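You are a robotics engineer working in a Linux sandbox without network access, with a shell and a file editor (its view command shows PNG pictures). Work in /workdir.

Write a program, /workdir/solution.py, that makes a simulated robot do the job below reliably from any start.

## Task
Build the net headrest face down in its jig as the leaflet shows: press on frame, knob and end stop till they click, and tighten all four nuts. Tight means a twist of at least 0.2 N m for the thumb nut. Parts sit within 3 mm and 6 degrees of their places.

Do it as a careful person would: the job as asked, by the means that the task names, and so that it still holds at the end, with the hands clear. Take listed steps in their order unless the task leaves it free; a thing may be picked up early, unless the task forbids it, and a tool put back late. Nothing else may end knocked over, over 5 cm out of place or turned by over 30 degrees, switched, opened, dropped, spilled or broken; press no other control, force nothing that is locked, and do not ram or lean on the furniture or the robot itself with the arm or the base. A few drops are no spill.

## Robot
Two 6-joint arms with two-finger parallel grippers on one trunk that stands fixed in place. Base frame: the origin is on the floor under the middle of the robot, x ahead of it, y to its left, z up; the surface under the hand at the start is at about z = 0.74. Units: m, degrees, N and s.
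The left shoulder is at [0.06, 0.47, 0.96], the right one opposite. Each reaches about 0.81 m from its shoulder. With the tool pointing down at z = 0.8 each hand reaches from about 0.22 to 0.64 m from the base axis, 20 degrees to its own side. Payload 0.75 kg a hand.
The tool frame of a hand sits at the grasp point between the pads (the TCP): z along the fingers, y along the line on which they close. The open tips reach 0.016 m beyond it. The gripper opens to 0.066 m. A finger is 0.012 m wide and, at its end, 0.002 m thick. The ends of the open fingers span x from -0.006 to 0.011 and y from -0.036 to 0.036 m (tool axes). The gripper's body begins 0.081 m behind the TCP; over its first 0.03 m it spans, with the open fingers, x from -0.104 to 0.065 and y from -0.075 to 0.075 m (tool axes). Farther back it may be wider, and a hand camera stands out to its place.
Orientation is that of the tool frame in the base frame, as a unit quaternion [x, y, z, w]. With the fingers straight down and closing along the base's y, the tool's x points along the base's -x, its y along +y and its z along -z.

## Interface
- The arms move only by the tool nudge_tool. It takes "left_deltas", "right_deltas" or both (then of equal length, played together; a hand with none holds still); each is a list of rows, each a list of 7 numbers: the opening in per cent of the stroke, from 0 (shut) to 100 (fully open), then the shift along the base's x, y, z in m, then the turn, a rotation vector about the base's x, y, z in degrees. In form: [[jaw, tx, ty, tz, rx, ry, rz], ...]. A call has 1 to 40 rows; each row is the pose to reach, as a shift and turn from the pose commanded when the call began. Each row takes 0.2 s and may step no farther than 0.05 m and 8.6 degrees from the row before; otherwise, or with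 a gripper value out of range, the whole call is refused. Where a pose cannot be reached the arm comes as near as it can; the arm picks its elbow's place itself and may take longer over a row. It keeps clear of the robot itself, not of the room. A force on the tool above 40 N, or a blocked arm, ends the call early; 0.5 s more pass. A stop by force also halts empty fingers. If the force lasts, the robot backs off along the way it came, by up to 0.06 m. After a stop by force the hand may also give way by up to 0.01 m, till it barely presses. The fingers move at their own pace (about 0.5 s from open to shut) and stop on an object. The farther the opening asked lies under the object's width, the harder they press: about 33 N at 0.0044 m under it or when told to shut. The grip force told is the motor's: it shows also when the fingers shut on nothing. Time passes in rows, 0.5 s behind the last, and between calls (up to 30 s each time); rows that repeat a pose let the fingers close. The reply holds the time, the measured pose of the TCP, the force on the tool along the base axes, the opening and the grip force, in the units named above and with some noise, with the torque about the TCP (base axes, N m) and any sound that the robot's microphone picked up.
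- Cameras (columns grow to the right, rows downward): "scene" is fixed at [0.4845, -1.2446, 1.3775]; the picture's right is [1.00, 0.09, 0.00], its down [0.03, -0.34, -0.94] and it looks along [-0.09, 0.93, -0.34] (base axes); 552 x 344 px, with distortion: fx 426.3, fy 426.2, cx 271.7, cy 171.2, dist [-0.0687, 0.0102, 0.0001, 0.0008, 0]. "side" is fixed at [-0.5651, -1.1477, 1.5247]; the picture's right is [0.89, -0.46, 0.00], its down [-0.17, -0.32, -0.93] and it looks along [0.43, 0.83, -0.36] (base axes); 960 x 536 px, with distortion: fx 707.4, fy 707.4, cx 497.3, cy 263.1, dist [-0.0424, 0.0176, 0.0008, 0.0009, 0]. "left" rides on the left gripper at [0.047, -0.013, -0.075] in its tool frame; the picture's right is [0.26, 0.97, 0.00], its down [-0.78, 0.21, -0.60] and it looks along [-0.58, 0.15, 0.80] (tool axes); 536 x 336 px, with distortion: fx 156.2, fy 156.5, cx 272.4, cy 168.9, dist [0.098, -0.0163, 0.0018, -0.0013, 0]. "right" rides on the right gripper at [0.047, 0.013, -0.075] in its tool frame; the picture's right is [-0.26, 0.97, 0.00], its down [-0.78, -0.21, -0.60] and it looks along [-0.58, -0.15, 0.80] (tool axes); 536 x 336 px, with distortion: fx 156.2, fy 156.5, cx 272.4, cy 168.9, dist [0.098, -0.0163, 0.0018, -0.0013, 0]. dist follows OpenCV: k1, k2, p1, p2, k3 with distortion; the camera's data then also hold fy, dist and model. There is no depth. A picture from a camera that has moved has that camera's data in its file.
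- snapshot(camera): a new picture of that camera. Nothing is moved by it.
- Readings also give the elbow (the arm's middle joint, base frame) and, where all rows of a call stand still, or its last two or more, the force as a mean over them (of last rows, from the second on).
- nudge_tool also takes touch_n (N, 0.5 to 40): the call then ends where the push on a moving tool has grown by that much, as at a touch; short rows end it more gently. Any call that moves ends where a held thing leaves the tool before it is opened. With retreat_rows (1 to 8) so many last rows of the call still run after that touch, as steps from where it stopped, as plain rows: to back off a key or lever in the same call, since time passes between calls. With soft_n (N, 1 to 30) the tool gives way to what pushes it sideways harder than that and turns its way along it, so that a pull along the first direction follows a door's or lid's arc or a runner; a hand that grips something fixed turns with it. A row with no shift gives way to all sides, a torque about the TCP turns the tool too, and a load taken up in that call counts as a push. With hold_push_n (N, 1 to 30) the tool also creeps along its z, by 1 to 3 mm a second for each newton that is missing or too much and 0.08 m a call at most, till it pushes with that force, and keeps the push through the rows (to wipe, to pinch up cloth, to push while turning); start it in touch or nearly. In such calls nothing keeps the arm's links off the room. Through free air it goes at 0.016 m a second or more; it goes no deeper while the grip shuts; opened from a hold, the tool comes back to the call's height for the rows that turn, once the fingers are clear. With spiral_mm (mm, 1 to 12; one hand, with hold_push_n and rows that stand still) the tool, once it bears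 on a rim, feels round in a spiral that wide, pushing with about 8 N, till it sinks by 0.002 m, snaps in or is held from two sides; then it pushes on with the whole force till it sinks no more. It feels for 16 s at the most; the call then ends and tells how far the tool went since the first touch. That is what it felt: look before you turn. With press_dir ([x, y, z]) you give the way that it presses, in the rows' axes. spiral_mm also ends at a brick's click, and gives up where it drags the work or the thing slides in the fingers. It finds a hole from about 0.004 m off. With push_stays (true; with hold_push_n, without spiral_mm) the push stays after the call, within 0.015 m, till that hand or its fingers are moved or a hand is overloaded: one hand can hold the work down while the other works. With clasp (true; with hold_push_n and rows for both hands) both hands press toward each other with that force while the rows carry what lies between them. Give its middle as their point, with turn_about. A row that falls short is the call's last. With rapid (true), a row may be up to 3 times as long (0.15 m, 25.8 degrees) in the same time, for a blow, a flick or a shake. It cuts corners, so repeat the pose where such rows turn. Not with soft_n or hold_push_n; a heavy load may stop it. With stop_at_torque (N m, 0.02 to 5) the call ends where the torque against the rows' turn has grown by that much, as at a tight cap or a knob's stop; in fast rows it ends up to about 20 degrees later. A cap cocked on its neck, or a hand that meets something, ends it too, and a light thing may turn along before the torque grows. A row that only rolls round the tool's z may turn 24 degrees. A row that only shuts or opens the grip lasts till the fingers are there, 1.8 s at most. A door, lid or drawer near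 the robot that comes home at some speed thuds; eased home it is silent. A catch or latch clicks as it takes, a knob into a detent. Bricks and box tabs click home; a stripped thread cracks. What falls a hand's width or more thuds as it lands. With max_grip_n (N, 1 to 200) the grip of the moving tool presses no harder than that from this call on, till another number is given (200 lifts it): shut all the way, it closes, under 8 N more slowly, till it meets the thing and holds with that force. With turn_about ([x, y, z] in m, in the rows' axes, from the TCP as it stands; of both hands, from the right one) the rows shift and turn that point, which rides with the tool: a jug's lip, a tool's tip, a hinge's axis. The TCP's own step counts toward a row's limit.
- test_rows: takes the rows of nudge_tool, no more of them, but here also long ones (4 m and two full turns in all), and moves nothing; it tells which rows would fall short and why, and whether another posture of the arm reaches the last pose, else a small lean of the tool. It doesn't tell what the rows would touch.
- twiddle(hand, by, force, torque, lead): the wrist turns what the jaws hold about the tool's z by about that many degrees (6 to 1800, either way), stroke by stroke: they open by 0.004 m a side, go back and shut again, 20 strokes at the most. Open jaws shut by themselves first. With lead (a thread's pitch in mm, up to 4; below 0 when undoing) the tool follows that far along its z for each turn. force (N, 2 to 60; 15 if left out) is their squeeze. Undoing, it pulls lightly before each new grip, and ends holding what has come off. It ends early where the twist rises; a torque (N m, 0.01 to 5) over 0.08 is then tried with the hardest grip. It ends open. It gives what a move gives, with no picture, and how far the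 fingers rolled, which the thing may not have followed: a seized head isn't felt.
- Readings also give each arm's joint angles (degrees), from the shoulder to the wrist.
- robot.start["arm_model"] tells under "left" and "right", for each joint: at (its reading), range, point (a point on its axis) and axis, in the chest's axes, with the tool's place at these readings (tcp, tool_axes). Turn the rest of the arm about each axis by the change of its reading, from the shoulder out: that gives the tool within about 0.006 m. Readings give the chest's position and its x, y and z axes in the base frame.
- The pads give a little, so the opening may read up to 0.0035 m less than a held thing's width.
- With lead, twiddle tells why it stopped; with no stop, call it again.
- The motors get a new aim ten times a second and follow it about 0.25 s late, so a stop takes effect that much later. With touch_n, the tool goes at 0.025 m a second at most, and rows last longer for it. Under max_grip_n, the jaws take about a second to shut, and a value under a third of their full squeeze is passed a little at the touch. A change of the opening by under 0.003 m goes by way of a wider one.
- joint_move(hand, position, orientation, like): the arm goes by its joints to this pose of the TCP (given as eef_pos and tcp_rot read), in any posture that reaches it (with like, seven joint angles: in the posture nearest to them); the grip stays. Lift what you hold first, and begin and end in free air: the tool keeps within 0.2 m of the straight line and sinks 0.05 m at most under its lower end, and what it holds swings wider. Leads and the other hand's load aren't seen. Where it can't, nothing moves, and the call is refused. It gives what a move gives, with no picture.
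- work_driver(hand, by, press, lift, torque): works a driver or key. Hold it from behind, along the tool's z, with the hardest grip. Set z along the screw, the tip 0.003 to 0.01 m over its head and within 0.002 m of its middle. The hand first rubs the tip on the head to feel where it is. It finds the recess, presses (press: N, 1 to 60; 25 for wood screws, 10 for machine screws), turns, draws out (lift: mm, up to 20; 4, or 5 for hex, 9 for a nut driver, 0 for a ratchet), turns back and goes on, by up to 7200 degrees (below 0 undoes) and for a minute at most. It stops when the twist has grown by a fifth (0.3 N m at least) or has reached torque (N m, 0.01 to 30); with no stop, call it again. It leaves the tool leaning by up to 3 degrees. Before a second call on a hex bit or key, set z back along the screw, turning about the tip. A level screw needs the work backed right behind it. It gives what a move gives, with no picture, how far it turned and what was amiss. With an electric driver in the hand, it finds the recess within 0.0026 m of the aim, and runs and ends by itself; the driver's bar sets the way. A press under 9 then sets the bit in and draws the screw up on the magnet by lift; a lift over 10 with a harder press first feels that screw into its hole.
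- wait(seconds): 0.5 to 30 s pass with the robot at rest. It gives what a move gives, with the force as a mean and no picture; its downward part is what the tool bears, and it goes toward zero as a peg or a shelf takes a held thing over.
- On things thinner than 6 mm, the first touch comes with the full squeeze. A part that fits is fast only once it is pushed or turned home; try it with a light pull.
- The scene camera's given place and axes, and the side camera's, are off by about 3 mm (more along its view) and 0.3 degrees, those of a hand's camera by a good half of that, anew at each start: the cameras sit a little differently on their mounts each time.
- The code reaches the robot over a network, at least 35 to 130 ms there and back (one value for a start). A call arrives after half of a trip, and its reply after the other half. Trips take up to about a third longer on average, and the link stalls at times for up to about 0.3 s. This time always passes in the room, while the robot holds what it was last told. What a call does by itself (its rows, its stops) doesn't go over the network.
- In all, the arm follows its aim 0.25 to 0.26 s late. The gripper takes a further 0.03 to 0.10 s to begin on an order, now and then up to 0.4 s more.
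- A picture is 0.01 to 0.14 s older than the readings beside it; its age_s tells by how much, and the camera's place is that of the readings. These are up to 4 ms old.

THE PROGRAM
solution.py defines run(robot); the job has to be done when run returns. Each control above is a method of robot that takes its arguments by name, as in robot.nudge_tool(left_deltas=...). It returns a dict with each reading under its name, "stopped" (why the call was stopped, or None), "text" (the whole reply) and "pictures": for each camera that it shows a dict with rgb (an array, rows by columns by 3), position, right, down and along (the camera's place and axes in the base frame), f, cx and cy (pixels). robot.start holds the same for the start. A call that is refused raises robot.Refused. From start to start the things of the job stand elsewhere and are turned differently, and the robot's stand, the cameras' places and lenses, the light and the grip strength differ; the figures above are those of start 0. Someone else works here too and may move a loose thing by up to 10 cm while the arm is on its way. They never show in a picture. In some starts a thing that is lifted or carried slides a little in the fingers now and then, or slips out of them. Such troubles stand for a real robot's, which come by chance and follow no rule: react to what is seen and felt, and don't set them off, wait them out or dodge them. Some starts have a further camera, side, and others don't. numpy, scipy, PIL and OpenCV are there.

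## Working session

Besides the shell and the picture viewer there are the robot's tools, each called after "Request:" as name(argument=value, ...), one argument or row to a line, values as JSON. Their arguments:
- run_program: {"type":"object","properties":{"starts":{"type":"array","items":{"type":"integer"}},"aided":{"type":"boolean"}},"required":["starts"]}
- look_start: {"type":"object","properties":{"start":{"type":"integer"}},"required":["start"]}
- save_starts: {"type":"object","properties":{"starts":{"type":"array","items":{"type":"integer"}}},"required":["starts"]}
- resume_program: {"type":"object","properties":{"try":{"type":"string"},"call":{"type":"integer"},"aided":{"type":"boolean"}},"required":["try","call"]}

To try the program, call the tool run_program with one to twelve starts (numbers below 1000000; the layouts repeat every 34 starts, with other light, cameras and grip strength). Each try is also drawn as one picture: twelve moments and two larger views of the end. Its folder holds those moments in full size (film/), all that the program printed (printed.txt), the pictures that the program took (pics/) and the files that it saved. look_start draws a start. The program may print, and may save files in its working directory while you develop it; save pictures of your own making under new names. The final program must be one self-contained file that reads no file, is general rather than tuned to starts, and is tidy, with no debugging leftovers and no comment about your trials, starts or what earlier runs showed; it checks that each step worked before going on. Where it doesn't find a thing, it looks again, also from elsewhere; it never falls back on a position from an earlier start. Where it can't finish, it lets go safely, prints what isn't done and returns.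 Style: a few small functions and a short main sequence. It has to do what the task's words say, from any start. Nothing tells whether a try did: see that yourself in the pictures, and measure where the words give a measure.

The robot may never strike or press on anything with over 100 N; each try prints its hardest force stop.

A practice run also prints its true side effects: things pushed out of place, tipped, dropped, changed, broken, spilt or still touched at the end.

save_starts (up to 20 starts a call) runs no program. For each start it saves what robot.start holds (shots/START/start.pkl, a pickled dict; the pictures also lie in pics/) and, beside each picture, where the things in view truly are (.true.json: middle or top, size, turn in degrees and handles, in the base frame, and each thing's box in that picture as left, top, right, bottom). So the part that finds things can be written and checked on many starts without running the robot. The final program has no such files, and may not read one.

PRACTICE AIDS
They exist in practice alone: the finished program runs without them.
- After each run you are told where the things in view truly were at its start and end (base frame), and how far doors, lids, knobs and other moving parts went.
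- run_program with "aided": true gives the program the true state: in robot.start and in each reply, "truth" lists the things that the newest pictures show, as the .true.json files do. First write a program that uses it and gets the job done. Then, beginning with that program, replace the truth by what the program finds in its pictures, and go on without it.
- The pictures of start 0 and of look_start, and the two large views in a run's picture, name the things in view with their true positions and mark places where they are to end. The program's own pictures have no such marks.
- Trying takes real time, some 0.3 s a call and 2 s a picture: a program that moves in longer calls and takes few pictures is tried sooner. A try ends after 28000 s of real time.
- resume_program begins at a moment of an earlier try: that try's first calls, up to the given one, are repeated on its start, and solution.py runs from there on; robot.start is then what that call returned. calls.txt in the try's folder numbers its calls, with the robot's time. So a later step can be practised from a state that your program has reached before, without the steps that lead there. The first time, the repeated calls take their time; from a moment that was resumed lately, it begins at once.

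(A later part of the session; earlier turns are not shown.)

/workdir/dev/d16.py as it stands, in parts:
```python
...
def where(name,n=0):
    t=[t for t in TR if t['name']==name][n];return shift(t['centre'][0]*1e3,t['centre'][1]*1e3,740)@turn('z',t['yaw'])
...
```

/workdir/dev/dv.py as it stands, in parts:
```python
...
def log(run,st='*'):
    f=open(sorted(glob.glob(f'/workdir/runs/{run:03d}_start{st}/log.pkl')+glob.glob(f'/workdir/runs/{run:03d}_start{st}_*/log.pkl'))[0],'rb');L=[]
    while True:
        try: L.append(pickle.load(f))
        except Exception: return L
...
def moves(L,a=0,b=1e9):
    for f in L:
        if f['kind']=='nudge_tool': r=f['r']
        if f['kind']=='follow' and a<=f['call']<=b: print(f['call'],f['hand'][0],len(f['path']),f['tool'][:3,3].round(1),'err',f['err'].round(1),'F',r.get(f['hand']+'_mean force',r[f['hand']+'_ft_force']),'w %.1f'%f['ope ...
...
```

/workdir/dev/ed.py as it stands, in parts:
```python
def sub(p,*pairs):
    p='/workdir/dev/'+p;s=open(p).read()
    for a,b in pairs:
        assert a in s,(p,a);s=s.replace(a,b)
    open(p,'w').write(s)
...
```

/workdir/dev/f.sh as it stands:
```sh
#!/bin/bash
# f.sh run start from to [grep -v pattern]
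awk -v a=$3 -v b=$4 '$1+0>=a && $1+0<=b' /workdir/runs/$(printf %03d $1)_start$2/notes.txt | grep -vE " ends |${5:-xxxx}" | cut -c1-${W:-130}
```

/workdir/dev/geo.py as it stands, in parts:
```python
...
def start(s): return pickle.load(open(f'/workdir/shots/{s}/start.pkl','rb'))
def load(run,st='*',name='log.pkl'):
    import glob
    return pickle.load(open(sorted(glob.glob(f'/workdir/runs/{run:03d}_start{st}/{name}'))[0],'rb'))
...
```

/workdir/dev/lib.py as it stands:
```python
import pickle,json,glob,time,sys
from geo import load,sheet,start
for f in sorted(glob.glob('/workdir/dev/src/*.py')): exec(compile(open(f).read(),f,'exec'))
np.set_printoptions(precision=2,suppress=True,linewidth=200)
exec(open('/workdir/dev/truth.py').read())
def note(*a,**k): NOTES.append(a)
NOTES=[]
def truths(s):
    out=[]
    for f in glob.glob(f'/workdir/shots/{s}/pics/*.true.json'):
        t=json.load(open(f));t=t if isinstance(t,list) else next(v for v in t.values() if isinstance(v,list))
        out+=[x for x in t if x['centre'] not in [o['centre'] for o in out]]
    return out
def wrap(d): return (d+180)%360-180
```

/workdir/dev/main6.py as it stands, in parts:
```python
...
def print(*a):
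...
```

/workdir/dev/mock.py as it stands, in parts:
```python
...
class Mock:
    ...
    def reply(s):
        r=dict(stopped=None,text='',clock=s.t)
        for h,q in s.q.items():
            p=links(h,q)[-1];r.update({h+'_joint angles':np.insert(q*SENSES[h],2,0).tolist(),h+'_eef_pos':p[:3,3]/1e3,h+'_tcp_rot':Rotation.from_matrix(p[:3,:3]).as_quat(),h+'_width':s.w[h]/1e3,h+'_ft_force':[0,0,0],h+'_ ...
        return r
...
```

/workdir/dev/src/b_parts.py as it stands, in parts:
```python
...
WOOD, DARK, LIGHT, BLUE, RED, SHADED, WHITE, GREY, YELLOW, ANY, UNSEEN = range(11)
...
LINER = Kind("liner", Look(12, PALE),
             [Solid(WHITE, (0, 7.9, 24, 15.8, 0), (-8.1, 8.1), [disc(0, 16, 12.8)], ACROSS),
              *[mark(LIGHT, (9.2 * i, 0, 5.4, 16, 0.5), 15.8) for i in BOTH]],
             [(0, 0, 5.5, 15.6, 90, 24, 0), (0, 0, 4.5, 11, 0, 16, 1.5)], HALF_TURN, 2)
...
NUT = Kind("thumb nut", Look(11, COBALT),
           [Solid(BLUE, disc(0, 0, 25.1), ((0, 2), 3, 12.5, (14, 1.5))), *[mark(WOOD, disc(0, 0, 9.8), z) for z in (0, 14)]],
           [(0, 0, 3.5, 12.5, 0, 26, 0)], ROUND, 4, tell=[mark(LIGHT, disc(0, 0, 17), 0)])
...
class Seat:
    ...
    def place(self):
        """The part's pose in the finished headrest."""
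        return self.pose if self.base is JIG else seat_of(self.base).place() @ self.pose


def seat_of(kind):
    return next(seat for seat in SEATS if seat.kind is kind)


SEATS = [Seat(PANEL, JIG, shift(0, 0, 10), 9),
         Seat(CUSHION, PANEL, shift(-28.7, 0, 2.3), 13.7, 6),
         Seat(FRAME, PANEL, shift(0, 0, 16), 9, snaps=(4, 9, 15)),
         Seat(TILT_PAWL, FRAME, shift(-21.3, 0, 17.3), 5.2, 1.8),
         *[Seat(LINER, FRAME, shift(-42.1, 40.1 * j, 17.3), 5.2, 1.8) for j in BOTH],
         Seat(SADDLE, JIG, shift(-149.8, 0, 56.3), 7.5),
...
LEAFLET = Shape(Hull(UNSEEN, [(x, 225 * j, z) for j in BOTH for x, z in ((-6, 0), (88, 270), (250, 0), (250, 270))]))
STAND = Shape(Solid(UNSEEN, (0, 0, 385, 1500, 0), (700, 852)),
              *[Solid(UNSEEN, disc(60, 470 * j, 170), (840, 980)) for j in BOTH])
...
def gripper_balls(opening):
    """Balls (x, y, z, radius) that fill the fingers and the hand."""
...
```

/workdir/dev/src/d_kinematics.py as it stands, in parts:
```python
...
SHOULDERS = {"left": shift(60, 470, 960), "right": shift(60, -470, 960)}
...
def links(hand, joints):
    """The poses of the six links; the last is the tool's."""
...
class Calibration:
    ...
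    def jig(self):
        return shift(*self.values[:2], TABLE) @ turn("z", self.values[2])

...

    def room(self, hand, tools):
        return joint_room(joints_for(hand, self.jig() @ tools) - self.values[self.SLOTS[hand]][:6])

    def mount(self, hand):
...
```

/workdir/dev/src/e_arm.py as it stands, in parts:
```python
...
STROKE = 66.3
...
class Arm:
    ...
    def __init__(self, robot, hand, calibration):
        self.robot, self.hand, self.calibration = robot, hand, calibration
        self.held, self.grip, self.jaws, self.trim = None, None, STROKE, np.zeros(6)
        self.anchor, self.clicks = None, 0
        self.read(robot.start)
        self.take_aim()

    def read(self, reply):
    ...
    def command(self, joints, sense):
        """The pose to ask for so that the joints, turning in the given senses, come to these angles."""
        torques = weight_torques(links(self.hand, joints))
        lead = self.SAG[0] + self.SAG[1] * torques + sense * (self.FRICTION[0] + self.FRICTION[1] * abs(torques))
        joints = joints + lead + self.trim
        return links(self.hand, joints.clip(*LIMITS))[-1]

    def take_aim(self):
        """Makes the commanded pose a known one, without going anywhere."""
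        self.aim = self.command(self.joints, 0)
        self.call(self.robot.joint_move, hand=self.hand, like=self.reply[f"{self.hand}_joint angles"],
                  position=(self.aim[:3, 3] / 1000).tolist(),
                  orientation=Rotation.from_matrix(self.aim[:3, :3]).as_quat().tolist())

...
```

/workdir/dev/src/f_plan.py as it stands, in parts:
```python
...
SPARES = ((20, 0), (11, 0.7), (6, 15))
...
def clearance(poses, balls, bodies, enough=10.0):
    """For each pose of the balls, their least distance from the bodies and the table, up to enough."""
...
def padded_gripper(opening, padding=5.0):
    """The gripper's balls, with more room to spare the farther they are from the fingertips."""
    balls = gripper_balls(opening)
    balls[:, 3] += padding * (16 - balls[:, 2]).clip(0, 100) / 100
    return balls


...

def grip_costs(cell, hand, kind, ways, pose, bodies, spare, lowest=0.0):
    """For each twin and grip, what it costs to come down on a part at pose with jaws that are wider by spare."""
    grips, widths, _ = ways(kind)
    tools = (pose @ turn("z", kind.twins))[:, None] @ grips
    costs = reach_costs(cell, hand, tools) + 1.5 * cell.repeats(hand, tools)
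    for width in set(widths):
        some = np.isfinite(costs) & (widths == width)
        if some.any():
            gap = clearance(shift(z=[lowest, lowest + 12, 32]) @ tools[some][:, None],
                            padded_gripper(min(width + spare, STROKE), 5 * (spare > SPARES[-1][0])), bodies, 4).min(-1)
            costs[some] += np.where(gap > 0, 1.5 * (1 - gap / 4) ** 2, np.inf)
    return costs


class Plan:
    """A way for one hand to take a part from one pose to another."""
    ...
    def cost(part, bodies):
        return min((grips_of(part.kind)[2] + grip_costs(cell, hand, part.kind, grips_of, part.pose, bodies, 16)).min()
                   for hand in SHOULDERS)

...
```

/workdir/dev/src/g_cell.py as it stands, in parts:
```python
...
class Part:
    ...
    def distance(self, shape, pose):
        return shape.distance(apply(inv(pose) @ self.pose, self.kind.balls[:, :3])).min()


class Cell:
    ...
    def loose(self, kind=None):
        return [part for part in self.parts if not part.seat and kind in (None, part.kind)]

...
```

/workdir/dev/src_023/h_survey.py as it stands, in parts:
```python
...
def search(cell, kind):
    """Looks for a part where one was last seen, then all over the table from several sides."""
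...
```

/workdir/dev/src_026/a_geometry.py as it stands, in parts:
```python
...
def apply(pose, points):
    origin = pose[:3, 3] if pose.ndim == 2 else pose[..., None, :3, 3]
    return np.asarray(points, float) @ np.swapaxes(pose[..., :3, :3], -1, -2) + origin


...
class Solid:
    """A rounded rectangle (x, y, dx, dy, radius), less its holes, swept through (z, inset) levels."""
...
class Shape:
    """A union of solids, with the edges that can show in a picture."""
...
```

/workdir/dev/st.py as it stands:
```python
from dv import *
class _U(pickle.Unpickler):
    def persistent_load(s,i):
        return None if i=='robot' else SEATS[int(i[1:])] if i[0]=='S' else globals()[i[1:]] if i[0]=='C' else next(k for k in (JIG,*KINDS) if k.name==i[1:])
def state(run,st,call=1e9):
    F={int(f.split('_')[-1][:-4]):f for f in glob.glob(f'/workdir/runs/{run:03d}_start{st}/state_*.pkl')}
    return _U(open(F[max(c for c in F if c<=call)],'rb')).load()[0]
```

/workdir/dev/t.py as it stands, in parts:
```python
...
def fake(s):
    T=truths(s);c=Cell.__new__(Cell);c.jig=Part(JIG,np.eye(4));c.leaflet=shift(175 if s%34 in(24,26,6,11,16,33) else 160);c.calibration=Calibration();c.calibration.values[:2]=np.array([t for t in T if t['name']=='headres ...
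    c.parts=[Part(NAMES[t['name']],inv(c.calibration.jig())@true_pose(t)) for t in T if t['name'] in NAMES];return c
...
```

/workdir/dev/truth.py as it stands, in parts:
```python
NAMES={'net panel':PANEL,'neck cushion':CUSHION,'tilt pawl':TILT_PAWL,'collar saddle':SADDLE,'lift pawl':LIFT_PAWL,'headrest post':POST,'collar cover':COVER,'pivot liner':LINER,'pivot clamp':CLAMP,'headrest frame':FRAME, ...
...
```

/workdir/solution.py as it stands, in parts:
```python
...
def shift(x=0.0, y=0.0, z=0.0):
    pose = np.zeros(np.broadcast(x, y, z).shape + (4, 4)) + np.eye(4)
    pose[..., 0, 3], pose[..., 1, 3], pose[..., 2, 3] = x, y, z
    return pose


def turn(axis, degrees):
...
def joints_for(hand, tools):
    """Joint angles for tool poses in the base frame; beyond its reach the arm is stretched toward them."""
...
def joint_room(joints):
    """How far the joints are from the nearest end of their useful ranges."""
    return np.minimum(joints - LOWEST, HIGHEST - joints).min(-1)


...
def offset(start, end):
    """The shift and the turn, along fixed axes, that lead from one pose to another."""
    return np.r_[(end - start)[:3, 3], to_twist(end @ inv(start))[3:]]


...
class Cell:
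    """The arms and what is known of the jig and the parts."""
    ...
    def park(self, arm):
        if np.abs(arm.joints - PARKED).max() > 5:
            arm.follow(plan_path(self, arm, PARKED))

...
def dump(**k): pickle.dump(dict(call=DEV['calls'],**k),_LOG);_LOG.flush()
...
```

View /workdir/start0/pics/000_scene.png

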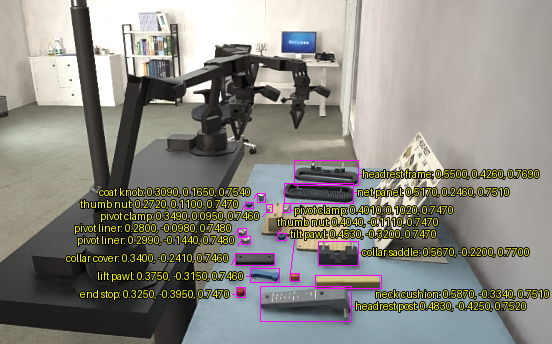

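```bash
cd /workdir; grep -h "REPLY\|REFUSED" runs/026_start64/notes.txt | grep -v "snap\|torque" | cut -c1-520 | head -8; cd dev; cat > e.py <<'E'
from dv import *
import re
for run,st in ((26,64),):
  L=log(run,st)
  for l in L:
    if l.get('kind')=='nudge_tool' and 'out of reach' in l['r']['text']:
        print(l['call'],[x[:600] for x in l['r']['text'].split('\n') if 'reach' in x],l['r']['left_eef_pos'],l['r']['left_tcp_rot'],l['r']['left_joint angles'])
E
python e.py | head -5; cat dv.py | head -40
```

```text
166 ["left hand out of reach, approached as far as the arm can: row 1 (row 1: the arm would meet the robot's body; short by 0.005 m and 0.0 degrees)"] [0.3268, -0.0228, 0.8281] [0.897, -0.239, 0.367, 0.059] [72.1, 36.9, 0.0, 92.7, -63.0, 35.2, -89.0]
170 ["left hand out of reach, approached as far as the arm can: row 2 (row 2: the arm would meet the robot's body; short by 0.011 m and 0.0 degrees)"] [0.328, -0.0226, 0.8252] [0.898, -0.24, 0.365, 0.059] [71.9, 37.2, 0.0, 92.7, -62.9, 34.8, -89.2]
174 ["left hand out of reach, approached as far as the arm can: row 1 (row 1: the arm would meet the robot's body; short by 0.007 m and 0.0 degrees)"] [0.3271, -0.0229, 0.8272] [0.899, -0.238, 0.364, 0.055] [72.1, 37.2, 0.0, 92.2, -61.9, 35.8, -90.1]
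178 ["left hand out of reach, approached as far as the arm can: row 1 (row 1: the arm would meet the robot's body; short by 0.006 m and 0.0 degrees)"] [0.3272, -0.0226, 0.8257] [0.898, -0.241, 0.363, 0.056] [72.0, 37.2, 0.0, 92.4, -62.0, 35.2, -90.2]
182 ["left hand out of reach, approached as far as the arm can: row 1 (row 1: the arm would meet the robot's body; short by 0.006 m and 1.0 degrees)"] [0.3239, -0.0219, 0.8265] [0.897, -0.246, 0.362, 0.058] [72.3, 36.8, 0.0, 93.1, -62.1, 35.0, -90.2]
from lib import *
KN={k.name:k for k in (JIG,*KINDS)}
def log(run,st='*'):
    f=open(sorted(glob.glob(f'/workdir/runs/{run:03d}_start{st}/log.pkl')+glob.glob(f'/workdir/runs/{run:03d}_start{st}_*/log.pkl'))[0],'rb');L=[]
    while True:
        try: L.append(pickle.load(f))
        except Exception: return L
def mkview(l):
    v=View(dict(rgb=cv2.imdecode(l['png'],1),f=l['focal'][0],fy=l['focal'][1],cx=l['centre'][0],cy=l['centre'][1],dist=l['lens']),l['pose']);v.free=cv2.imdecode(l['free'],0);v.l=l;return v
def B(b): return [(KN[n].shape,p) for n,p in b]
def show(L,call,size=(480,330),which=None,draw=True,pad=25,box=None):
    l=[l for l in L if l['kind']=='view' and l['call']<=call][-1];v=mkview(l);F=[f for f in L if f['kind']=='fit' and f['pic']==l['call']];P=[];txt=str(l['call'])
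    for f in F:
        v.pose=f['pose'];P.append(v.project(v.outline(*[(s,f['move']@p) for s,p in B(f['bodies'])][0],B(f['others']))[:,:3]));txt+=' %s %.2f'%(f['bodies'][0][0].split()[-1],f['share'])
    lo,hi=np.zeros(2),np.array([536.,336])
    if which is not None and len(P)>which and len(P[which]): lo,hi=P[which].min(0)-pad,P[which].max(0)+pad
    if box: lo,hi=np.array(box[:2],float),np.array(box[2:],float)
    k=(np.array(size)/(hi-lo)).min();o=np.array(size)/2-k*(lo+hi)/2
    im=cv2.warpAffine((255*(v.rgb/255)**0.75).astype('u1'),np.array([[k,0,o[0]],[0,k,o[1]]]),size,flags=cv2.INTER_CUBIC)
    for p,c in zip(P*draw,itertools.cycle([(255,255,0),(0,255,0),(255,0,255),(0,255,255)])):
        for u in (p*k+o).round().astype(int)[::1 if k>1.5 else 2]: cv2.circle(im,tuple(map(int,u)),int(k>3),c,-1)
    cv2.putText(im,txt,(3,15),0,0.5,(255,0,0),1);return im
def views(L,a=0,b=1e9): return [l['call'] for l in L if l['kind']=='view' and a<=l['call']<=b]
def fits(L,a=0,b=1e9,jig=False):
    for f in L:
        if f['kind']=='fit' and a<=f['call']<=b and (jig or f['by'][-1]!='look'):
            print(f['call'],f['bodies'][0][0],f['by'][-2],'%.2f'%f['share'],to_twist(inv(f['pivot'])@f['move']@f['pivot']).round(1))
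def moves(L,a=0,b=1e9):
    for f in L:
        if f['kind']=='nudge_tool': r=f['r']
        if f['kind']=='follow' and a<=f['call']<=b: print(f['call'],f['hand'][0],len(f['path']),f['tool'][:3,3].round(1),'err',f['err'].round(1),'F',r.get(f['hand']+'_mean force',r[f['hand']+'_ft_force']),'w %.1f'%f['opening'])
def mosaic(V,z=12,g=None,k=1):
    g=level_grid(*TABLE_AXES,z) if g is None else g;tot=0;W=1e-6
    for view in V:
        rays, pixels = view.pose[:3, 3] - g, view.project(g)
        w = view.shows(pixels) * unit(rays)[..., 2] ** 6 * 270 ** 2 / (rays ** 2).sum(-1);tot=tot+view.colours(pixels)/view.table_colour*[130,150,170]*w[...,None];W=W+w
    return cv2.resize((tot/W[...,None]).clip(0,255).astype('u1')[::-1,::-1],None,fx=k,fy=k)
def old_colour(self):
    colours = self.rgb[self.free > 0]
    red, green, blue = colours.T
```

```bash
cd /workdir/dev; cp -r src src_027; cat > x8.py <<'E'
def run(robot):
    import pickle
    cell=Cell(robot);rng=np.random.default_rng(1);O=[]
    arm=cell.arms['right'];cell.park(cell.arms['left'])
    while len(O)<160:
        y,z=rng.uniform(-330,100),rng.choice([762,762,790,830,870])
        R=turn('z',rng.uniform(0,360))@turn('y',180-rng.uniform(-50,50))@turn('x',rng.uniform(-14,14))
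        xs=np.r_[400,np.arange(370,175,-5.)];P=shift(xs,y,z)@R
        if joint_room(joints_for('right',P)).min()<3: continue
        rows=[[50,*offset(arm.aim,p)/[1000,1000,1000,1,1,1]] for p in P]
        try: t=robot.test_rows(right_deltas=np.array(rows).tolist())['text']
        except robot.Refused as e: t='REF '+str(e)
        O.append((P,t))
        if len(O)<3: print(t[:700])
    pickle.dump(O,open('stand.pkl','wb'))
def note(*a,**k): pass
E
cat src/*.py x8.py > ../solution.py
```

```text
(no output)
```

Request:
run_program(
  starts=[67],
  aided=true,
)

```text
start 67: the program ran to its end; ended at 22 s after 163 calls; force stops 0; side effects: none; picture: runs/028_start67/film.png
truly, at the start (base frame, m): net panel middle [0.449, 0.249, 0.751], turned -2.0 degrees; neck cushion middle [0.496, -0.271, 0.751], turned 4.0 degrees; tilt pawl middle [0.245, -0.184, 0.747], turned 35.0 degrees; collar saddle middle [0.515, -0.194, 0.771], turned -3.0 degrees; lift pawl middle [0.34, -0.286, 0.746], turned -95.0 degrees; headrest post middle [0.433, -0.375, 0.752], turned -90.0 degrees; collar cover middle [0.34, -0.205, 0.746], turned -9.0 degrees; pivot liner middle [0.243, -0.393, 0.748], turned 95.0 degrees; pivot clamp middle [0.289, -0.091, 0.746], turned -16.0 degrees; pivot liner middle [0.204, 0.215, 0.748], turned -44.0 degrees; pivot clamp middle [0.288, 0.144, 0.747], turned -74.0 degrees; headrest frame middle [0.37, 0.463, 0.769], turned -32.0 degrees; coat knob middle [0.28, 0.299, 0.754], turned -22.0 degrees; end stop middle [0.283, -0.365, 0.747], turned -178.0 degrees; thumb nut middle [0.212, -0.108, 0.747], turned -18.0 degrees; thumb nut middle [0.23, 0.134, 0.747], turned -24.0 degrees
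truly, at the end (base frame, m): net panel middle [0.449, 0.249, 0.751], turned -2.0 degrees; neck cushion middle [0.496, -0.271, 0.751], turned 4.0 degrees; tilt pawl middle [0.245, -0.184, 0.747], turned 35.0 degrees; collar saddle middle [0.515, -0.194, 0.771], turned -3.0 degrees; lift pawl middle [0.34, -0.286, 0.746], turned -95.0 degrees; headrest post middle [0.433, -0.375, 0.752], turned -90.0 degrees; collar cover middle [0.34, -0.205, 0.746], turned -9.0 degrees; pivot liner middle [0.243, -0.393, 0.748], turned 95.0 degrees; pivot clamp middle [0.289, -0.091, 0.746], turned -16.0 degrees; pivot liner middle [0.204, 0.215, 0.748], turned -44.0 degrees; pivot clamp middle [0.288, 0.144, 0.747], turned -74.0 degrees; headrest frame middle [0.37, 0.463, 0.769], turned -32.0 degrees; coat knob middle [0.28, 0.299, 0.754], turned -22.0 degrees; end stop middle [0.283, -0.365, 0.747], turned -178.0 degrees; thumb nut middle [0.212, -0.108, 0.747], turned -18.0 degrees; thumb nut middle [0.23, 0.134, 0.747], turned -24.0 degrees
every row is in reach
right hand would fall short: row 35, 36, 37, 38, 39, 40 (row 35: the arm would meet the robot's body; short by 0.007 m and 0.0 degrees; no clear posture reaches the last pose from here)
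```

```bash
cd /workdir/dev; cat > e.py <<'E'
from dv import *
import re
O=pickle.load(open('/workdir/runs/028_start67/stand.pkl','rb'));D=[];free=[]
for P,t in O:
    m=re.search(r"\(row (\d+): the arm would meet the robot's body; short by ([\d.]+) m",t)
    if m: D.append(shift(min(1000*float(m[2]),5))@P[int(m[1])-1])
    elif 'every' in t: free.append(P[-1])
    else: print(t[:200])
D=np.array(D);free=np.array(free);print(len(D),len(free))
pickle.dump((D,free),open('stand.pkl','wb'))
b=gripper_balls(66)
for op in (33,66):
  b=gripper_balls(op)
  for fx,top in ((160,830),(160,840),(175,840),(170,850),(180,850),(185,850),(175,860),(192,852)):
    S=Shape(Solid(UNSEEN,(0,0,2*fx,1500,0),(700,top)))
    g=S.distance(apply(D,b[:,:3]))-b[:,3];f=(S.distance(apply(free,b[:,:3]))-b[:,3]).min(1)
    print(op,fx,top,np.percentile(g.min(1),[0,10,25,50,75,90,100]).round(0),np.percentile(f,[0,25,50]).round(0))
S=Shape(Solid(UNSEEN,(0,0,350,1500,0),(700,840)));g=S.distance(apply(D,b[:,:3]))-b[:,3]
for i in np.argsort(g.min(1))[::5]: print(round(g[i].min()),b[g[i].argmin()].round(),apply(D[i],b[g[i].argmin(),:3]).round(),D[i][:3,3].round(),D[i][:3,2].round(2))
E
python e.py
```

```text
right hand would fall short: row 1, 2, 3, 4, 5, 6, 7, 8, 9, 10, 11, 12, 13, 14, 15, 16, 17, 18, 19, 20, 21, 22, 23, 24, 25, 26, 27, 28, 29, 30, 31, 32, 33, 34, 35, 36, 37, 38, 39, 40 (row 1: joint 6 a
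right hand would fall short: row 1, 2, 3, 4, 5, 6, 7, 8, 9, 10, 11, 12, 13, 14, 15, 16, 17, 18, 19, 20, 21, 22, 23, 24, 25, 26, 27, 28, 29, 30, 31, 32, 33, 34, 35, 36, 37, 38, 39, 40 (row 1: joint 6 a
right hand would fall short: row 1, 2, 3, 4, 5, 6, 7, 8, 9, 10, 11, 12, 13, 14, 15, 16, 17, 18, 19, 20, 21, 22, 23, 24, 25, 26, 27, 28, 29, 30, 31, 32, 33, 34, 35, 36, 37, 38, 39, 40 (row 1: joint 6 a
right hand would fall short: row 1, 2, 3, 4, 5, 6, 7, 8, 9, 10, 11, 12, 13, 14, 15, 16, 17, 18, 19, 20, 21, 22, 23, 24, 25, 26, 27, 28, 29, 30, 31, 32, 33, 34, 35, 36, 37, 38, 39, 40 (row 1: joint 6 a
right hand would fall short: row 1, 2, 3, 4, 5, 6, 7, 8, 9, 10, 11, 12, 13, 14, 15, 16, 17, 18, 19, 20, 21, 22, 23, 24, 25, 26, 27, 28, 29, 30, 31, 32, 33, 34, 35, 36, 37, 38, 39, 40 (row 1: joint 6 a
right hand would fall short: row 1, 2, 3, 4, 5, 6, 7, 8, 9, 10, 11, 12, 13, 14, 15, 16, 17, 18, 19, 20, 21, 22, 23, 24, 25, 26, 27, 28, 29, 30, 31, 32, 33, 34, 35, 36, 37, 38, 39, 40 (row 1: joint 6 a
right hand would fall short: row 1, 2, 3, 4, 5, 6, 7, 8, 9, 10, 11, 12, 13, 14, 15, 16, 17, 18, 19, 20, 21, 22, 23, 24, 25, 26, 27, 28, 29, 30, 31, 32, 33, 34, 35, 36, 37, 38, 39, 40 (row 1: joint 6 a
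right hand would fall short: row 1, 2, 3, 4, 5, 6, 7, 8, 9, 10, 11, 12, 13, 14, 15, 16, 17, 18, 19, 20, 21, 22, 23, 24, 25, 26, 27, 28, 29, 30, 31, 32, 33, 34, 35, 36, 37, 38, 39, 40 (row 1: joint 6 a
right hand would fall short: row 1, 2, 3, 4, 5, 6, 7, 8, 9, 10, 11, 12, 13, 14, 15, 16, 17, 18, 19, 20, 21, 22, 23, 24, 25, 26, 27, 28, 29, 30, 31, 32, 33, 34, 35, 36, 37, 38, 39, 40 (row 1: joint 6 a
right hand would fall short: row 1, 2, 3, 4, 5, 6, 7, 8, 9, 10, 11, 12, 13, 14, 15, 16, 17, 18, 19, 20, 21, 22, 23, 24, 25, 26, 27, 28, 29, 30, 31, 32, 33, 34, 35, 36, 37, 38, 39, 40 (row 1: joint 6 a
right hand would fall short: row 1, 2, 3, 4, 5, 6, 7, 8, 9, 10, 11, 12, 13, 14, 15, 16, 17, 18, 19, 20, 21, 22, 23, 24, 25, 26, 27, 28, 29, 30, 31, 32, 33, 34, 35, 36, 37, 38, 39, 40 (row 1: joint 6 a
right hand would fall short: row 1, 2, 3, 4, 5, 6, 7, 8, 9, 10, 11, 12, 13, 14, 15, 16, 17, 18, 19, 20, 21, 22, 23, 24, 25, 26, 27, 28, 29, 30, 31, 32, 33, 34, 35, 36, 37, 38, 39, 40 (row 1: joint 6 a
right hand would fall short: row 1, 2, 3, 4, 5, 6, 7, 8, 9, 10, 11, 12, 13, 14, 15, 16, 17, 18, 19, 20, 21, 22, 23, 24, 25, 26, 27, 28, 29, 30, 31, 32, 33, 34, 35, 36, 37, 38, 39, 40 (row 1: joint 6 a
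right hand would fall short: row 1, 2, 3, 4, 5, 6, 7, 8, 9, 10, 11, 12, 13, 14, 15, 16, 17, 18, 19, 20, 21, 22, 23, 24, 25, 26, 27, 28, 29, 30, 31, 32, 33, 34, 35, 36, 37, 38, 39, 40 (row 1: joint 6 a
right hand would fall short: row 1, 2, 3, 4, 5, 6, 7, 8, 9, 10, 11, 12, 13, 14, 15, 16, 17, 18, 19, 20, 21, 22, 23, 24, 25, 26, 27, 28, 29, 30, 31, 32, 33, 34, 35, 36, 37, 38, 39, 40 (row 1: joint 6 a
right hand would fall short: row 1, 2, 3, 4, 5, 6, 7, 8, 9, 10, 11, 12, 13, 14, 15, 16, 17, 18, 19, 20, 21, 22, 23, 24, 25, 26, 27, 28, 29, 30, 31, 32, 33, 34, 35, 36, 37, 38, 39, 40 (row 1: joint 6 a
right hand would fall short: row 1, 2, 3, 4, 5, 6, 7, 8, 9, 10, 11, 12, 13, 14, 15, 16, 17, 18, 19, 20, 21, 22, 23, 24, 25, 26, 27, 28, 29, 30, 31, 32, 33, 34, 35, 36, 37, 38, 39, 40 (row 1: joint 6 a
right hand would fall short: row 1, 2, 3, 4, 5, 6, 7, 8, 9, 10, 11, 12, 13, 14, 15, 16, 17, 18, 19, 20, 21, 22, 23, 24, 25, 26, 27, 28, 29, 30, 31, 32, 33, 34, 35, 36, 37, 38, 39, 40 (row 1: joint 6 a
109 33
33 160 830 [ 1. 12. 16. 19. 24. 27. 33.] [19. 21. 23.]
33 160 840 [-2.  6. 13. 18. 21. 25. 32.] [10. 11. 13.]
33 175 840 [-14.  -3.   2.   5.  10.  13.  18.] [ 9. 11. 12.]
33 170 850 [-12.  -4.   3.   8.  11.  15.  22.] [-0.  1.  3.]
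33 180 850 [-19.  -8.  -4.  -1.   4.   7.  13.] [-1.  1.  3.]
33 185 850 [-24. -13.  -8.  -5.  -0.   3.   8.] [-1.  1.  2.]
33 175 860 [-21.  -9.  -3.   2.   5.  10.  17.] [-10.  -8.  -6.]
33 192 852 [-31. -17. -14. -11.  -7.  -3.   1.] [-3. -1. -0.]
66 160 830 [ 1. 10. 12. 15. 19. 20. 26.] [16. 19. 23.]
66 160 840 [-2.  5. 10. 14. 18. 20. 24.] [ 6. 10. 14.]
66 175 840 [-14.  -4.  -2.   1.   4.   5.  11.] [ 6.  9. 11.]
66 170 850 [-12.  -5.  -0.   4.   8.  10.  14.] [-4.  0.  4.]
66 180 850 [-19. -10.  -8.  -5.  -1.   0.   6.] [-4. -1.  3.]
66 185 850 [-24. -14. -12.  -9.  -6.  -5.   1.] [-4. -1.  1.]
66 175 860 [-21. -13.  -8.  -1.   3.   5.   9.] [-13. -10.  -6.]
66 192 852 [-31. -19. -17. -15. -13. -12.  -6.] [-6. -3. -1.]
-14 [ 54. -12. -84.  13.] [ 174. -123.  825.] [ 265. -148.  790.] [ 0.57 -0.17 -0.81]
-5 [ 54. -12. -84.  13.] [ 183. -115.  815.] [ 268. -120.  762.] [ 0.42 -0.07 -0.9 ]
-4 [-5. 34. 15.  1.] [ 172. -318.  754.] [ 193. -288.  762.] [-0.62  0.13 -0.77]
-3 [ 54. -12. -84.  13.] [185.  15. 797.] [278.  30. 762.] [ 0.57  0.14 -0.81]
-2 [ -4.  43. -19.   7.] [ 179. -172.  845.] [ 220. -192.  830.] [-0.08 -0.49 -0.87]
-2 [ 10.  41. -10.   6.] [ 179. -294.  842.] [ 220. -295.  830.] [-0.05 -0.14 -0.99]
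-1 [ 10.  41. -10.   6.] [ 179. -233.  840.] [ 220. -224.  830.] [-0.08  0.57 -0.82]
-1 [ -8.  60. -96.  15.] [ 189. -154.  854.] [210. -90. 762.] [ 0.13  0.04 -0.99]
0 [ 10.  43. -19.   7.] [182. -73. 843.] [225. -91. 830.] [ 0.27  0.25 -0.93]
0 [ 10.  43. -19.   7.] [ 182. -291.  845.] [ 219. -319.  830.] [-0.27 -0.69 -0.67]
1 [ -5.  52. -54.  14.] [ 190. -338.  848.] [ 235. -321.  790.] [-0.08  0.03 -1.  ]
1 [ 54.  12. -84.  13.] [ 189. -188.  832.] [ 250. -149.  762.] [ 0.14  0.19 -0.97]
1 [ -8.  60. -96.  15.] [ 191. -159.  848.] [ 265. -148.  762.] [ 0.16 -0.02 -0.99]
2 [ -8. -60. -96.  15.] [ 191. -284.  857.] [ 235. -328.  762.] [-0.16 -0.41 -0.9 ]
2 [-104.   15. -115.    8.] [ 185. -296.  840.] [ 340. -313.  830.] [ 0.69 -0.11 -0.72]
3 [ 10.  60. -96.  15.] [ 193. -103.  829.] [ 260. -165.  762.] [ 0.07 -0.73 -0.68]
4 [ -8.  60. -96.  15.] [ 194. -104.  845.] [250. -51. 762.] [ 0.07  0.21 -0.97]
4 [ -8.  60. -96.  15.] [ 194. -195.  852.] [ 249. -153.  762.] [ 0.08  0.04 -1.  ]
5 [ 54.  12. -84.  13.] [ 193. -216.  851.] [ 225. -184.  762.] [-0.19  0.09 -0.98]
5 [ 12.  52. -54.  14.] [194. -65. 818.] [ 230. -101.  762.] [-0.24 -0.3  -0.92]
6 [  8. -34.  15.   1.] [ 182. -135.  776.] [ 210. -113.  790.] [-0.38  0.35 -0.86]
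9 [ -8.  60. -96.  15.] [199. -31. 844.] [238.  38. 762.] [-0.12  0.37 -0.92]
```

```bash
cd /workdir/dev; cat ed.py; cat > e.py <<'E'
from ed import *
sub('b_parts','(0, 0, 385, 1500, 0), (700, 852)','(0, 0, 350, 1500, 0), (700, 843)')
sub('d_kinematics','''    def room(self, hand, tools):
        return joint_room(joints_for(hand, self.jig() @ tools) - self.values[self.SLOTS[hand]][:6])
''','''    def readings(self, hand, tools):
        """About what the joints would read at each of many tool poses."""
        return joints_for(hand, self.jig() @ tools) - self.values[self.SLOTS[hand]][:6]

    def room(self, hand, tools):
        return joint_room(self.readings(hand, tools))
''')
sub('f_plan','''def grip_costs(''','''def stand_costs(cell, hand, tools, balls):
    """What it costs that the robot, going by its own readings, would find the hand close to its stand."""
    read = links(hand, cell.calibration.readings(hand, tools).T)[-1]
    return 30 * (1 - clearance(read, balls, [(STAND, np.eye(4))], 18) / 18) ** 2


def grip_costs(''')
sub('f_plan','''            gap = clearance(shift(z=[lowest, lowest + 12, 32]) @ tools[some][:, None],
                            padded_gripper(min(width + spare, STROKE), 5 * (spare > SPARES[-1][0])), bodies, 4).min(-1)
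            costs[some] += np.where(gap > 0, 1.5 * (1 - gap / 4) ** 2, np.inf)
''','''            balls = padded_gripper(min(width + spare, STROKE), 5 * (spare > SPARES[-1][0]))
            gap = clearance(shift(z=[lowest, lowest + 12, 32]) @ tools[some][:, None], balls, bodies, 4).min(-1)
            costs[some] += np.where(gap > 0, 1.5 * (1 - gap / 4) ** 2, np.inf)
            costs[some] += stand_costs(cell, hand, tools[some], balls)
''')
sub('e_arm','''    def take_aim(self):
        """Makes the commanded pose a known one, without going anywhere."""
        self.aim = self.command(self.joints, 0)
''','''    def take_aim(self, away=0.0):
        """Makes the commanded pose a known one: where the hand is, or so far forward and up from there."""
        self.aim = shift(away, 0, away) @ self.command(self.joints, 0)
''')
sub('e_arm','''                self.take_aim()
                if why and''','''                self.take_aim(12 * ("robot's body" in self.reply["text"]))
                if why and''')
E
python e.py; cat > e.py <<'E'
from st import *
c=state(27,67)
p=c.loose(LINER)[0];seat=SEATS[5]
for p in [p]+c.loose(NUT):
 for h in SHOULDERS:
    seat=seat_of(p.kind);pl=Plan(c,h,p,p.pose,seat.place(),seat.sunk);print(h,pl.take_costs.min().round(1),pl.put_costs.min().round(1),pl.cost.round(1),pl.opening,(pl.start@pl.grip)[:3,2].round(2))
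print(sorted((round(min(t['centre'][0] for t in truths(s) if t['name'] in NAMES),3),s) for s in range(40))[:10])
E
python e.py; python t.py "6,11,16,24,26,33"
```

```text
def sub(p,*pairs):
    p='/workdir/dev/'+p;s=open(p).read()
    for a,b in pairs:
        assert a in s,(p,a);s=s.replace(a,b)
    open(p,'w').write(s)
def cut(p,a,b,new):
    p='/workdir/dev/'+p;s=open(p).read();i=s.index(a);j=s.index(b,i+1) if b else len(s);open(p,'w').write(s[:i]+new+s[j:])
left inf 1.2 inf 45.73050857618056 [ 0.71 -0.45 -0.54]
right inf 1.1 inf 45.73050857618056 [ 0.71 -0.45 -0.54]
left inf 0.2 inf 46.0 [-0.83  0.01 -0.56]
right 0.7 0.0 0.7 46.0 [-0.28  0.   -0.96]
left 0.0 0.2 0.2 46.0 [-0.15 -0.23 -0.96]
right inf 0.0 inf 46.0 [-0.76  0.32 -0.56]
left inf 0.2 inf 46.0 [-0.12  0.82 -0.56]
right 0.0 0.0 0.0 46.0 [-0.14  0.   -0.99]
left 0.0 0.2 0.2 46.0 [-0.24 -0.14 -0.96]
right inf 0.0 inf 46.0 [ 0.28 -0.78 -0.56]
[(0.212, 33), (0.214, 16), (0.223, 6), (0.228, 24), (0.236, 11), (0.243, 26), (0.254, 28), (0.255, 25), (0.265, 1), (0.265, 35)]
    panel   cushion frame   pawl    liner   liner   saddle  pawl    post    clamp   clamp   cover   nut     nut     nut     nut     knob    stop   Traceback (most recent call last):
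  File "/workdir/dev/e.py", line 2, in <module>
    sub('b_parts','(0, 0, 385, 1500, 0), (700, 852)','(0, 0, 350, 1500, 0), (700, 843)')
    ~~~^^^^^^^^^^^^^^^^^^^^^^^^^^^^^^^^^^^^^^^^^^^^^^^^^^^^^^^^^^^^^^^^^^^^^^^^^^^^^^^^^
  File "/workdir/dev/ed.py", line 2, in sub
    p='/workdir/dev/'+p;s=open(p).read()
                          ~~~~^^^
FileNotFoundError: [Errno 2] No such file or directory: '/workdir/dev/b_parts'
Traceback (most recent call last):
  File "/workdir/dev/t.py", line 15, in <module>
    pl,last=plan_next(c,seat,9-k);pl.part.pose=pl.goal
            ~~~~~~~~~^^^^^^^^^^^^
  File "/workdir/dev/src/f_plan.py", line 259, in plan_next
    for part in shut_in(cell, seat) if detours_left else ():
                ~~~~~~~^^^^^^^^^^^^
  File "/workdir/dev/src/f_plan.py", line 200, in shut_in
    and (part.distance(*added) < 8 or cost(part, [*fixed, added]) > cost(part, fixed) + DETOUR)]
                                      ~~~~^^^^^^^^^^^^^^^^^^^^^^^
  File "/workdir/dev/src/f_plan.py", line 195, in cost
    return min((grips_of(part.kind)[2] + grip_costs(cell, hand, part.kind, grips_of, part.pose, bodies, 16)).min()
  File "/workdir/dev/src/f_plan.py", line 195, in <genexpr>
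    return min((grips_of(part.kind)[2] + grip_costs(cell, hand, part.kind, grips_of, part.pose, bodies, 16)).min()
                                         ~~~~~~~~~~^^^^^^^^^^^^^^^^^^^^^^^^^^^^^^^^^^^^^^^^^^^^^^^^^^^^^^^^
  File "/workdir/dev/src/f_plan.py", line 88, in grip_costs
    costs = reach_costs(cell, hand, tools) + 1.5 * cell.repeats(hand, tools)
                                                   ~~~~~~~~~~~~^^^^^^^^^^^^^
  File "/workdir/dev/src/g_cell.py", line 66, in repeats
    for other, tool in self.visited if other == hand)
                       ^^^^^^^^^^^^
AttributeError: 'Cell' object has no attribute 'visited'
```

```bash
cd /workdir/dev; W=150 ./f.sh 27 64 425 462 "seen"
```

```text
426 977s held [-0.4 -0.0 -0.5 0.4 -0.9 0.1] 0.81 [-0.2 0.1 -0.9 0.3 -2.5 0.1] 0.83
428 979s held [-0.5 -0.0 -0.4 0.4 -0.8 0.1] 0.77 [-0.3 0.0 -0.6 0.4 -2.3 0.1] 0.79
430 981s held [-0.5 -0.0 -0.4 0.4 -0.9 0.1] 0.78 [-0.3 0.1 -0.7 0.3 -2.5 0.0] 0.80
431 983s in [0.0 0.0] [1.9 1.9 12.4 0.6 -0.4 -0.1] 12
433 985s held [-0.6 -0.1 -0.3 0.5 -0.9 0.1] 0.78 [-0.4 0.0 -0.6 0.6 -2.5 0.1] 0.80
434 987s in [-0.3 0.3] [-0.3 0.5 6.2 0.3 0.3 -0.2] 12
436 989s held [-0.6 -0.1 -0.3 0.6 -1.3 0.2] 0.75 [-0.5 -0.0 -0.6 0.7 -3.4 0.2] 0.79
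436 989s down [-0.1 0.3 6.2 -0.2 0.5 -0.5] 5 0
439 993s rest [-0.2 0.3 0.1 0.6 2.8 0.0] 0.81
439 993s strokes right 14 [-0.0 0.4 -0.9]
444 1011s turn 24.80 13 [5.0 -0.4 7.9 1.0 -0.7 0.4] 0.22 False
446 1017s again [1.5 -0.0 3.9 0.3 -0.5 0.0]
448 1020s TROUBLE a thumb nut doesn't screw down
448 1020s truth [-41.0 -64.0 85.0] -59.00 0 [78.0 92.0]
448 1020s truth [-1.0 -207.0 7.0] 13.00 0 [0.0 14.0]
448 1020s == step 12 thumb nut cpu 133
451 1024s rest [1.2 0.5 3.7 1.2 -2.5 0.0] 0.07
458 1046s rest [-0.4 0.1 6.3 1.6 -2.6 0.1] 0.08
458 1046s TROUBLE the thumb nut doesn't sit right
458 1046s truth [-12.0 -88.0 55.0] 14.00 94 [39.0 71.0]
458 1046s truth [-1.0 -207.0 7.0] 13.00 0 [0.0 14.0]
458 1046s == step 12 thumb nut cpu 134
```

```bash
cd /workdir/dev; cat > ed.py <<'E'
import glob
def _p(p): return glob.glob(f'/workdir/dev/src/{p}*.py')[0] if '.' not in p else '/workdir/dev/'+p
def sub(p,a,b):
    p=_p(p);s=open(p).read();assert a in s,(p,a);open(p,'w').write(s.replace(a,b))
def cut(p,a,b,new):
    p=_p(p);s=open(p).read();i=s.index(a);j=s.index(b,i+1) if b else len(s);open(p,'w').write(s[:i]+new+s[j:])
E
cat > e.py <<'E'
from ed import *
sub('t.py',"c=Cell.__new__(Cell);","c=Cell.__new__(Cell);c.visited=[];")
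sub('b_parts','(0, 0, 385, 1500, 0), (700, 852)','(0, 0, 350, 1500, 0), (700, 843)')
sub('d_kinematics','''    def room(self, hand, tools):
        return joint_room(joints_for(hand, self.jig() @ tools) - self.values[self.SLOTS[hand]][:6])
''','''    def readings(self, hand, tools):
        """About what the joints would read at each of many tool poses."""
        return joints_for(hand, self.jig() @ tools) - self.values[self.SLOTS[hand]][:6]

    def room(self, hand, tools):
        return joint_room(self.readings(hand, tools))
''')
sub('f_plan','''def grip_costs(''','''def stand_costs(cell, hand, tools, balls):
    """What it costs that the robot, going by its own readings, would find the hand close to its stand."""
    read = links(hand, cell.calibration.readings(hand, tools).T)[-1]
    return 30 * (1 - clearance(read, balls, [(STAND, np.eye(4))], 18) / 18) ** 2


def grip_costs(''')
sub('f_plan','''            gap = clearance(shift(z=[lowest, lowest + 12, 32]) @ tools[some][:, None],
                            padded_gripper(min(width + spare, STROKE), 5 * (spare > SPARES[-1][0])), bodies, 4).min(-1)
            costs[some] += np.where(gap > 0, 1.5 * (1 - gap / 4) ** 2, np.inf)
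''','''            balls = padded_gripper(min(width + spare, STROKE), 5 * (spare > SPARES[-1][0]))
            gap = clearance(shift(z=[lowest, lowest + 12, 32]) @ tools[some][:, None], balls, bodies, 4).min(-1)
            costs[some] += np.where(gap > 0, 1.5 * (1 - gap / 4) ** 2, np.inf)
            costs[some] += stand_costs(cell, hand, tools[some], balls)
''')
sub('e_arm','''    def take_aim(self):
        """Makes the commanded pose a known one, without going anywhere."""
        self.aim = self.command(self.joints, 0)
''','''    def take_aim(self, away=0.0):
        """Makes the commanded pose a known one: where the hand is, or so far forward and up from there."""
        self.aim = shift(away, 0, away) @ self.command(self.joints, 0)
''')
sub('e_arm','''                self.take_aim()
                if why and''','''                self.take_aim(12 * ("robot's body" in self.reply["text"]))
                if why and''')
E
python e.py; cat > e.py <<'E'
from st import *
c=state(27,67)
p=c.loose(LINER)[0];seat=SEATS[5]
for h in SHOULDERS:
    seat=seat_of(p.kind);pl=Plan(c,h,p,p.pose,seat.place(),seat.sunk);print(h,pl.take_costs.min().round(1),pl.put_costs.min().round(1),pl.cost.round(1),pl.opening,(pl.start@pl.grip)[:3,2].round(2))
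L=log(27,64);moves(L,440,448)
for l in L:
    if l['kind']=='follow' and l['call'] in (442,444): print(l['q0'].round(1),l['path'][[0,len(l['path'])//3,2*len(l['path'])//3,-1]].round(1),l['q'].round(1),l['trim'].round(2))
    if l['kind']=='nudge_tool' and l['call']==444: print(l['r']['text'][:200])
E
python e.py; python t.py "6,11,16,24,26,33"; grep -h -A1 " strokes " ../runs/027*/notes.txt | grep turn | cut -d' ' -f5-8 | tr '\n' ' '
```

```text
left 6.5 1.2 9.4 27.74891425610555 [-0.51 -0.41 -0.76]
right inf 1.1 inf 45.73050857618056 [ 0.71 -0.45 -0.54]
440 r 32 [-40.8 -68.7 128.6] err [ 1.3 -0.9  0.6 -0.6  0.2 -0.1] F [-6.8, -3.3, 1.2] w 36.7
442 r 5 [-39.8 -67.3 101.6] err [ 1.1 -0.1  1.9 -0.4  0.1 -0.1] F [-4.3, -2.8, 2.0] w 36.7
444 r 26 [-39.4 -63.6 107.5] err [ 5.  -0.4 11.9  1.  -0.7  0.4] F [-10.0, -11.9, 4.5] w 24.8
446 r 16 [-39.4 -67.2 103.3] err [ 1.5 -0.   3.9  0.3 -0.5  0. ] F [-14.0, -8.8, 0.2] w 36.7
447 r 5 [-40.7 -65.7 100.4] err [ 0.1  1.5  1.  -0.1 -0.1 -0. ] F [4.0, 3.0, 2.7] w 36.7
[ 35.   59.7  31.7  20.7  75.9 -62.4] [[ 35.   59.7  32.8  20.9  74.8 -62.8]
 [ 35.   59.8  33.7  21.1  73.7 -63.3]
 [ 35.   60.2  35.3  21.5  71.7 -64.1]
 [ 35.   60.4  36.   21.8  70.8 -64.5]] [ 35.   61.1  34.2  21.2  72.1 -63.9] [-0.01 -0.63  0.42  0.08 -0.14 -0.01]
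clock: 1011.4
left_eef_pos: [0.271, 0.4707, 1.0452]
left_tcp_rot: [-0.002, 0.996, 0.001, 0.085]
left_ft_force: [1.4, 1.1, 1.2]
left_wrist_torque: [-0.03, 0.0, 0.0]
left_width: 0.0335
left_grasp_force:
[ 35.2  61.3  32.3  20.9  73.3 -63.3] [[ 35.4  59.   38.2  20.7  68.6 -60.7]
 [ 39.   51.3  54.6   9.9  51.7 -26.2]
 [ 44.   51.8  53.6  -9.9  53.   21.8]
 [ 47.5  60.8  36.  -19.8  70.6  55.2]] [ 47.   59.7  36.  -19.4  70.2  54.3] [-0.02 -0.9   1.02  0.29 -0.67 -0.28]
    panel   cushion frame   pawl    liner   liner   saddle  pawl    post    clamp   clamp   cover   nut     nut     nut     nut     knob    stop   
  6 l-08/0  r-32/3  l-08/0  r-32/2  r-24/1  r-40/3  r-08C0  r-16/1  r-32/3  l-08/0  l-08/5  r-08/0  r-16/0  l+16/1  ? ? l+16/0  r+08/0  27
 11 l-08/0  r-24/3  l+00/0  l-08*1  r-24/1  l-08*1  r-08/0  r-16/1  r-32C3  l-16/0  l-24/1  r-08/0  l-08/0  l-08/1  ? ? l+16/0  r+08/0  37
 16 l-08/0  r-32/3  l-08/0  r-32/3  l+00/1  r-40/3  r-08/1  r-16/1  r-32/3  l-08*0  l+40/5  r-08/0  r-16/0  l-16/0  ? ? l+16/0  r+08/0  33
 24 l-08/0  r-40/3  l+00C0  r-40/5  r-24/1  l+08/1  r-08C0  r-16/1  r-32/3  l-08/0  l-08/0  r-08/0  l-08/0  l+08/0  ? ? l+16/0  r+08/0  27
 26 l-08/0  r-24/2  l-16C0  r-16/1  l-16/0  l-16/0  r-08/0  r-24/2  r+00C0  l-24/1  l-08/0  r-08/0  r-08/0  l-08/0  ? ? l+16/0  l+08/0  32
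 33 l-08/0  r-24/2  l+00/1  r-24/1  r-08*0  ? r-08/0  r+08/1  r+00/0  l-16/1  l+16/2  r-08/0  l-24/0  l-24/0  r+16/1  ? l+16/0  r+08/0  21
11 [-0.3 0.1 -2.6 8 [-0.6 0.4 -0.0 20 [1.8 -1.0 -3.2 13 [5.0 -0.4 7.9 13 [-0.4 -0.3 -2.3 16 [-0.8 -1.3 -0.9 24 [-0.0 0.7 -0.8 11 [0.8 0.8 0.6 16 [-0.3 -1.5 -1.7 19 [-0.8 0.9 -1.5 24 [0.6 -0.1 -0.7 12 [1.7 -0.2 -1.5 8 [1.0 -1.0 0.8 18 [0.7 -0.1 -0.9 24 [0.6 -0.8 -1.7 24 [0.6 -0.3 0.5 24 [1.5 -0.9 -0.9 
```

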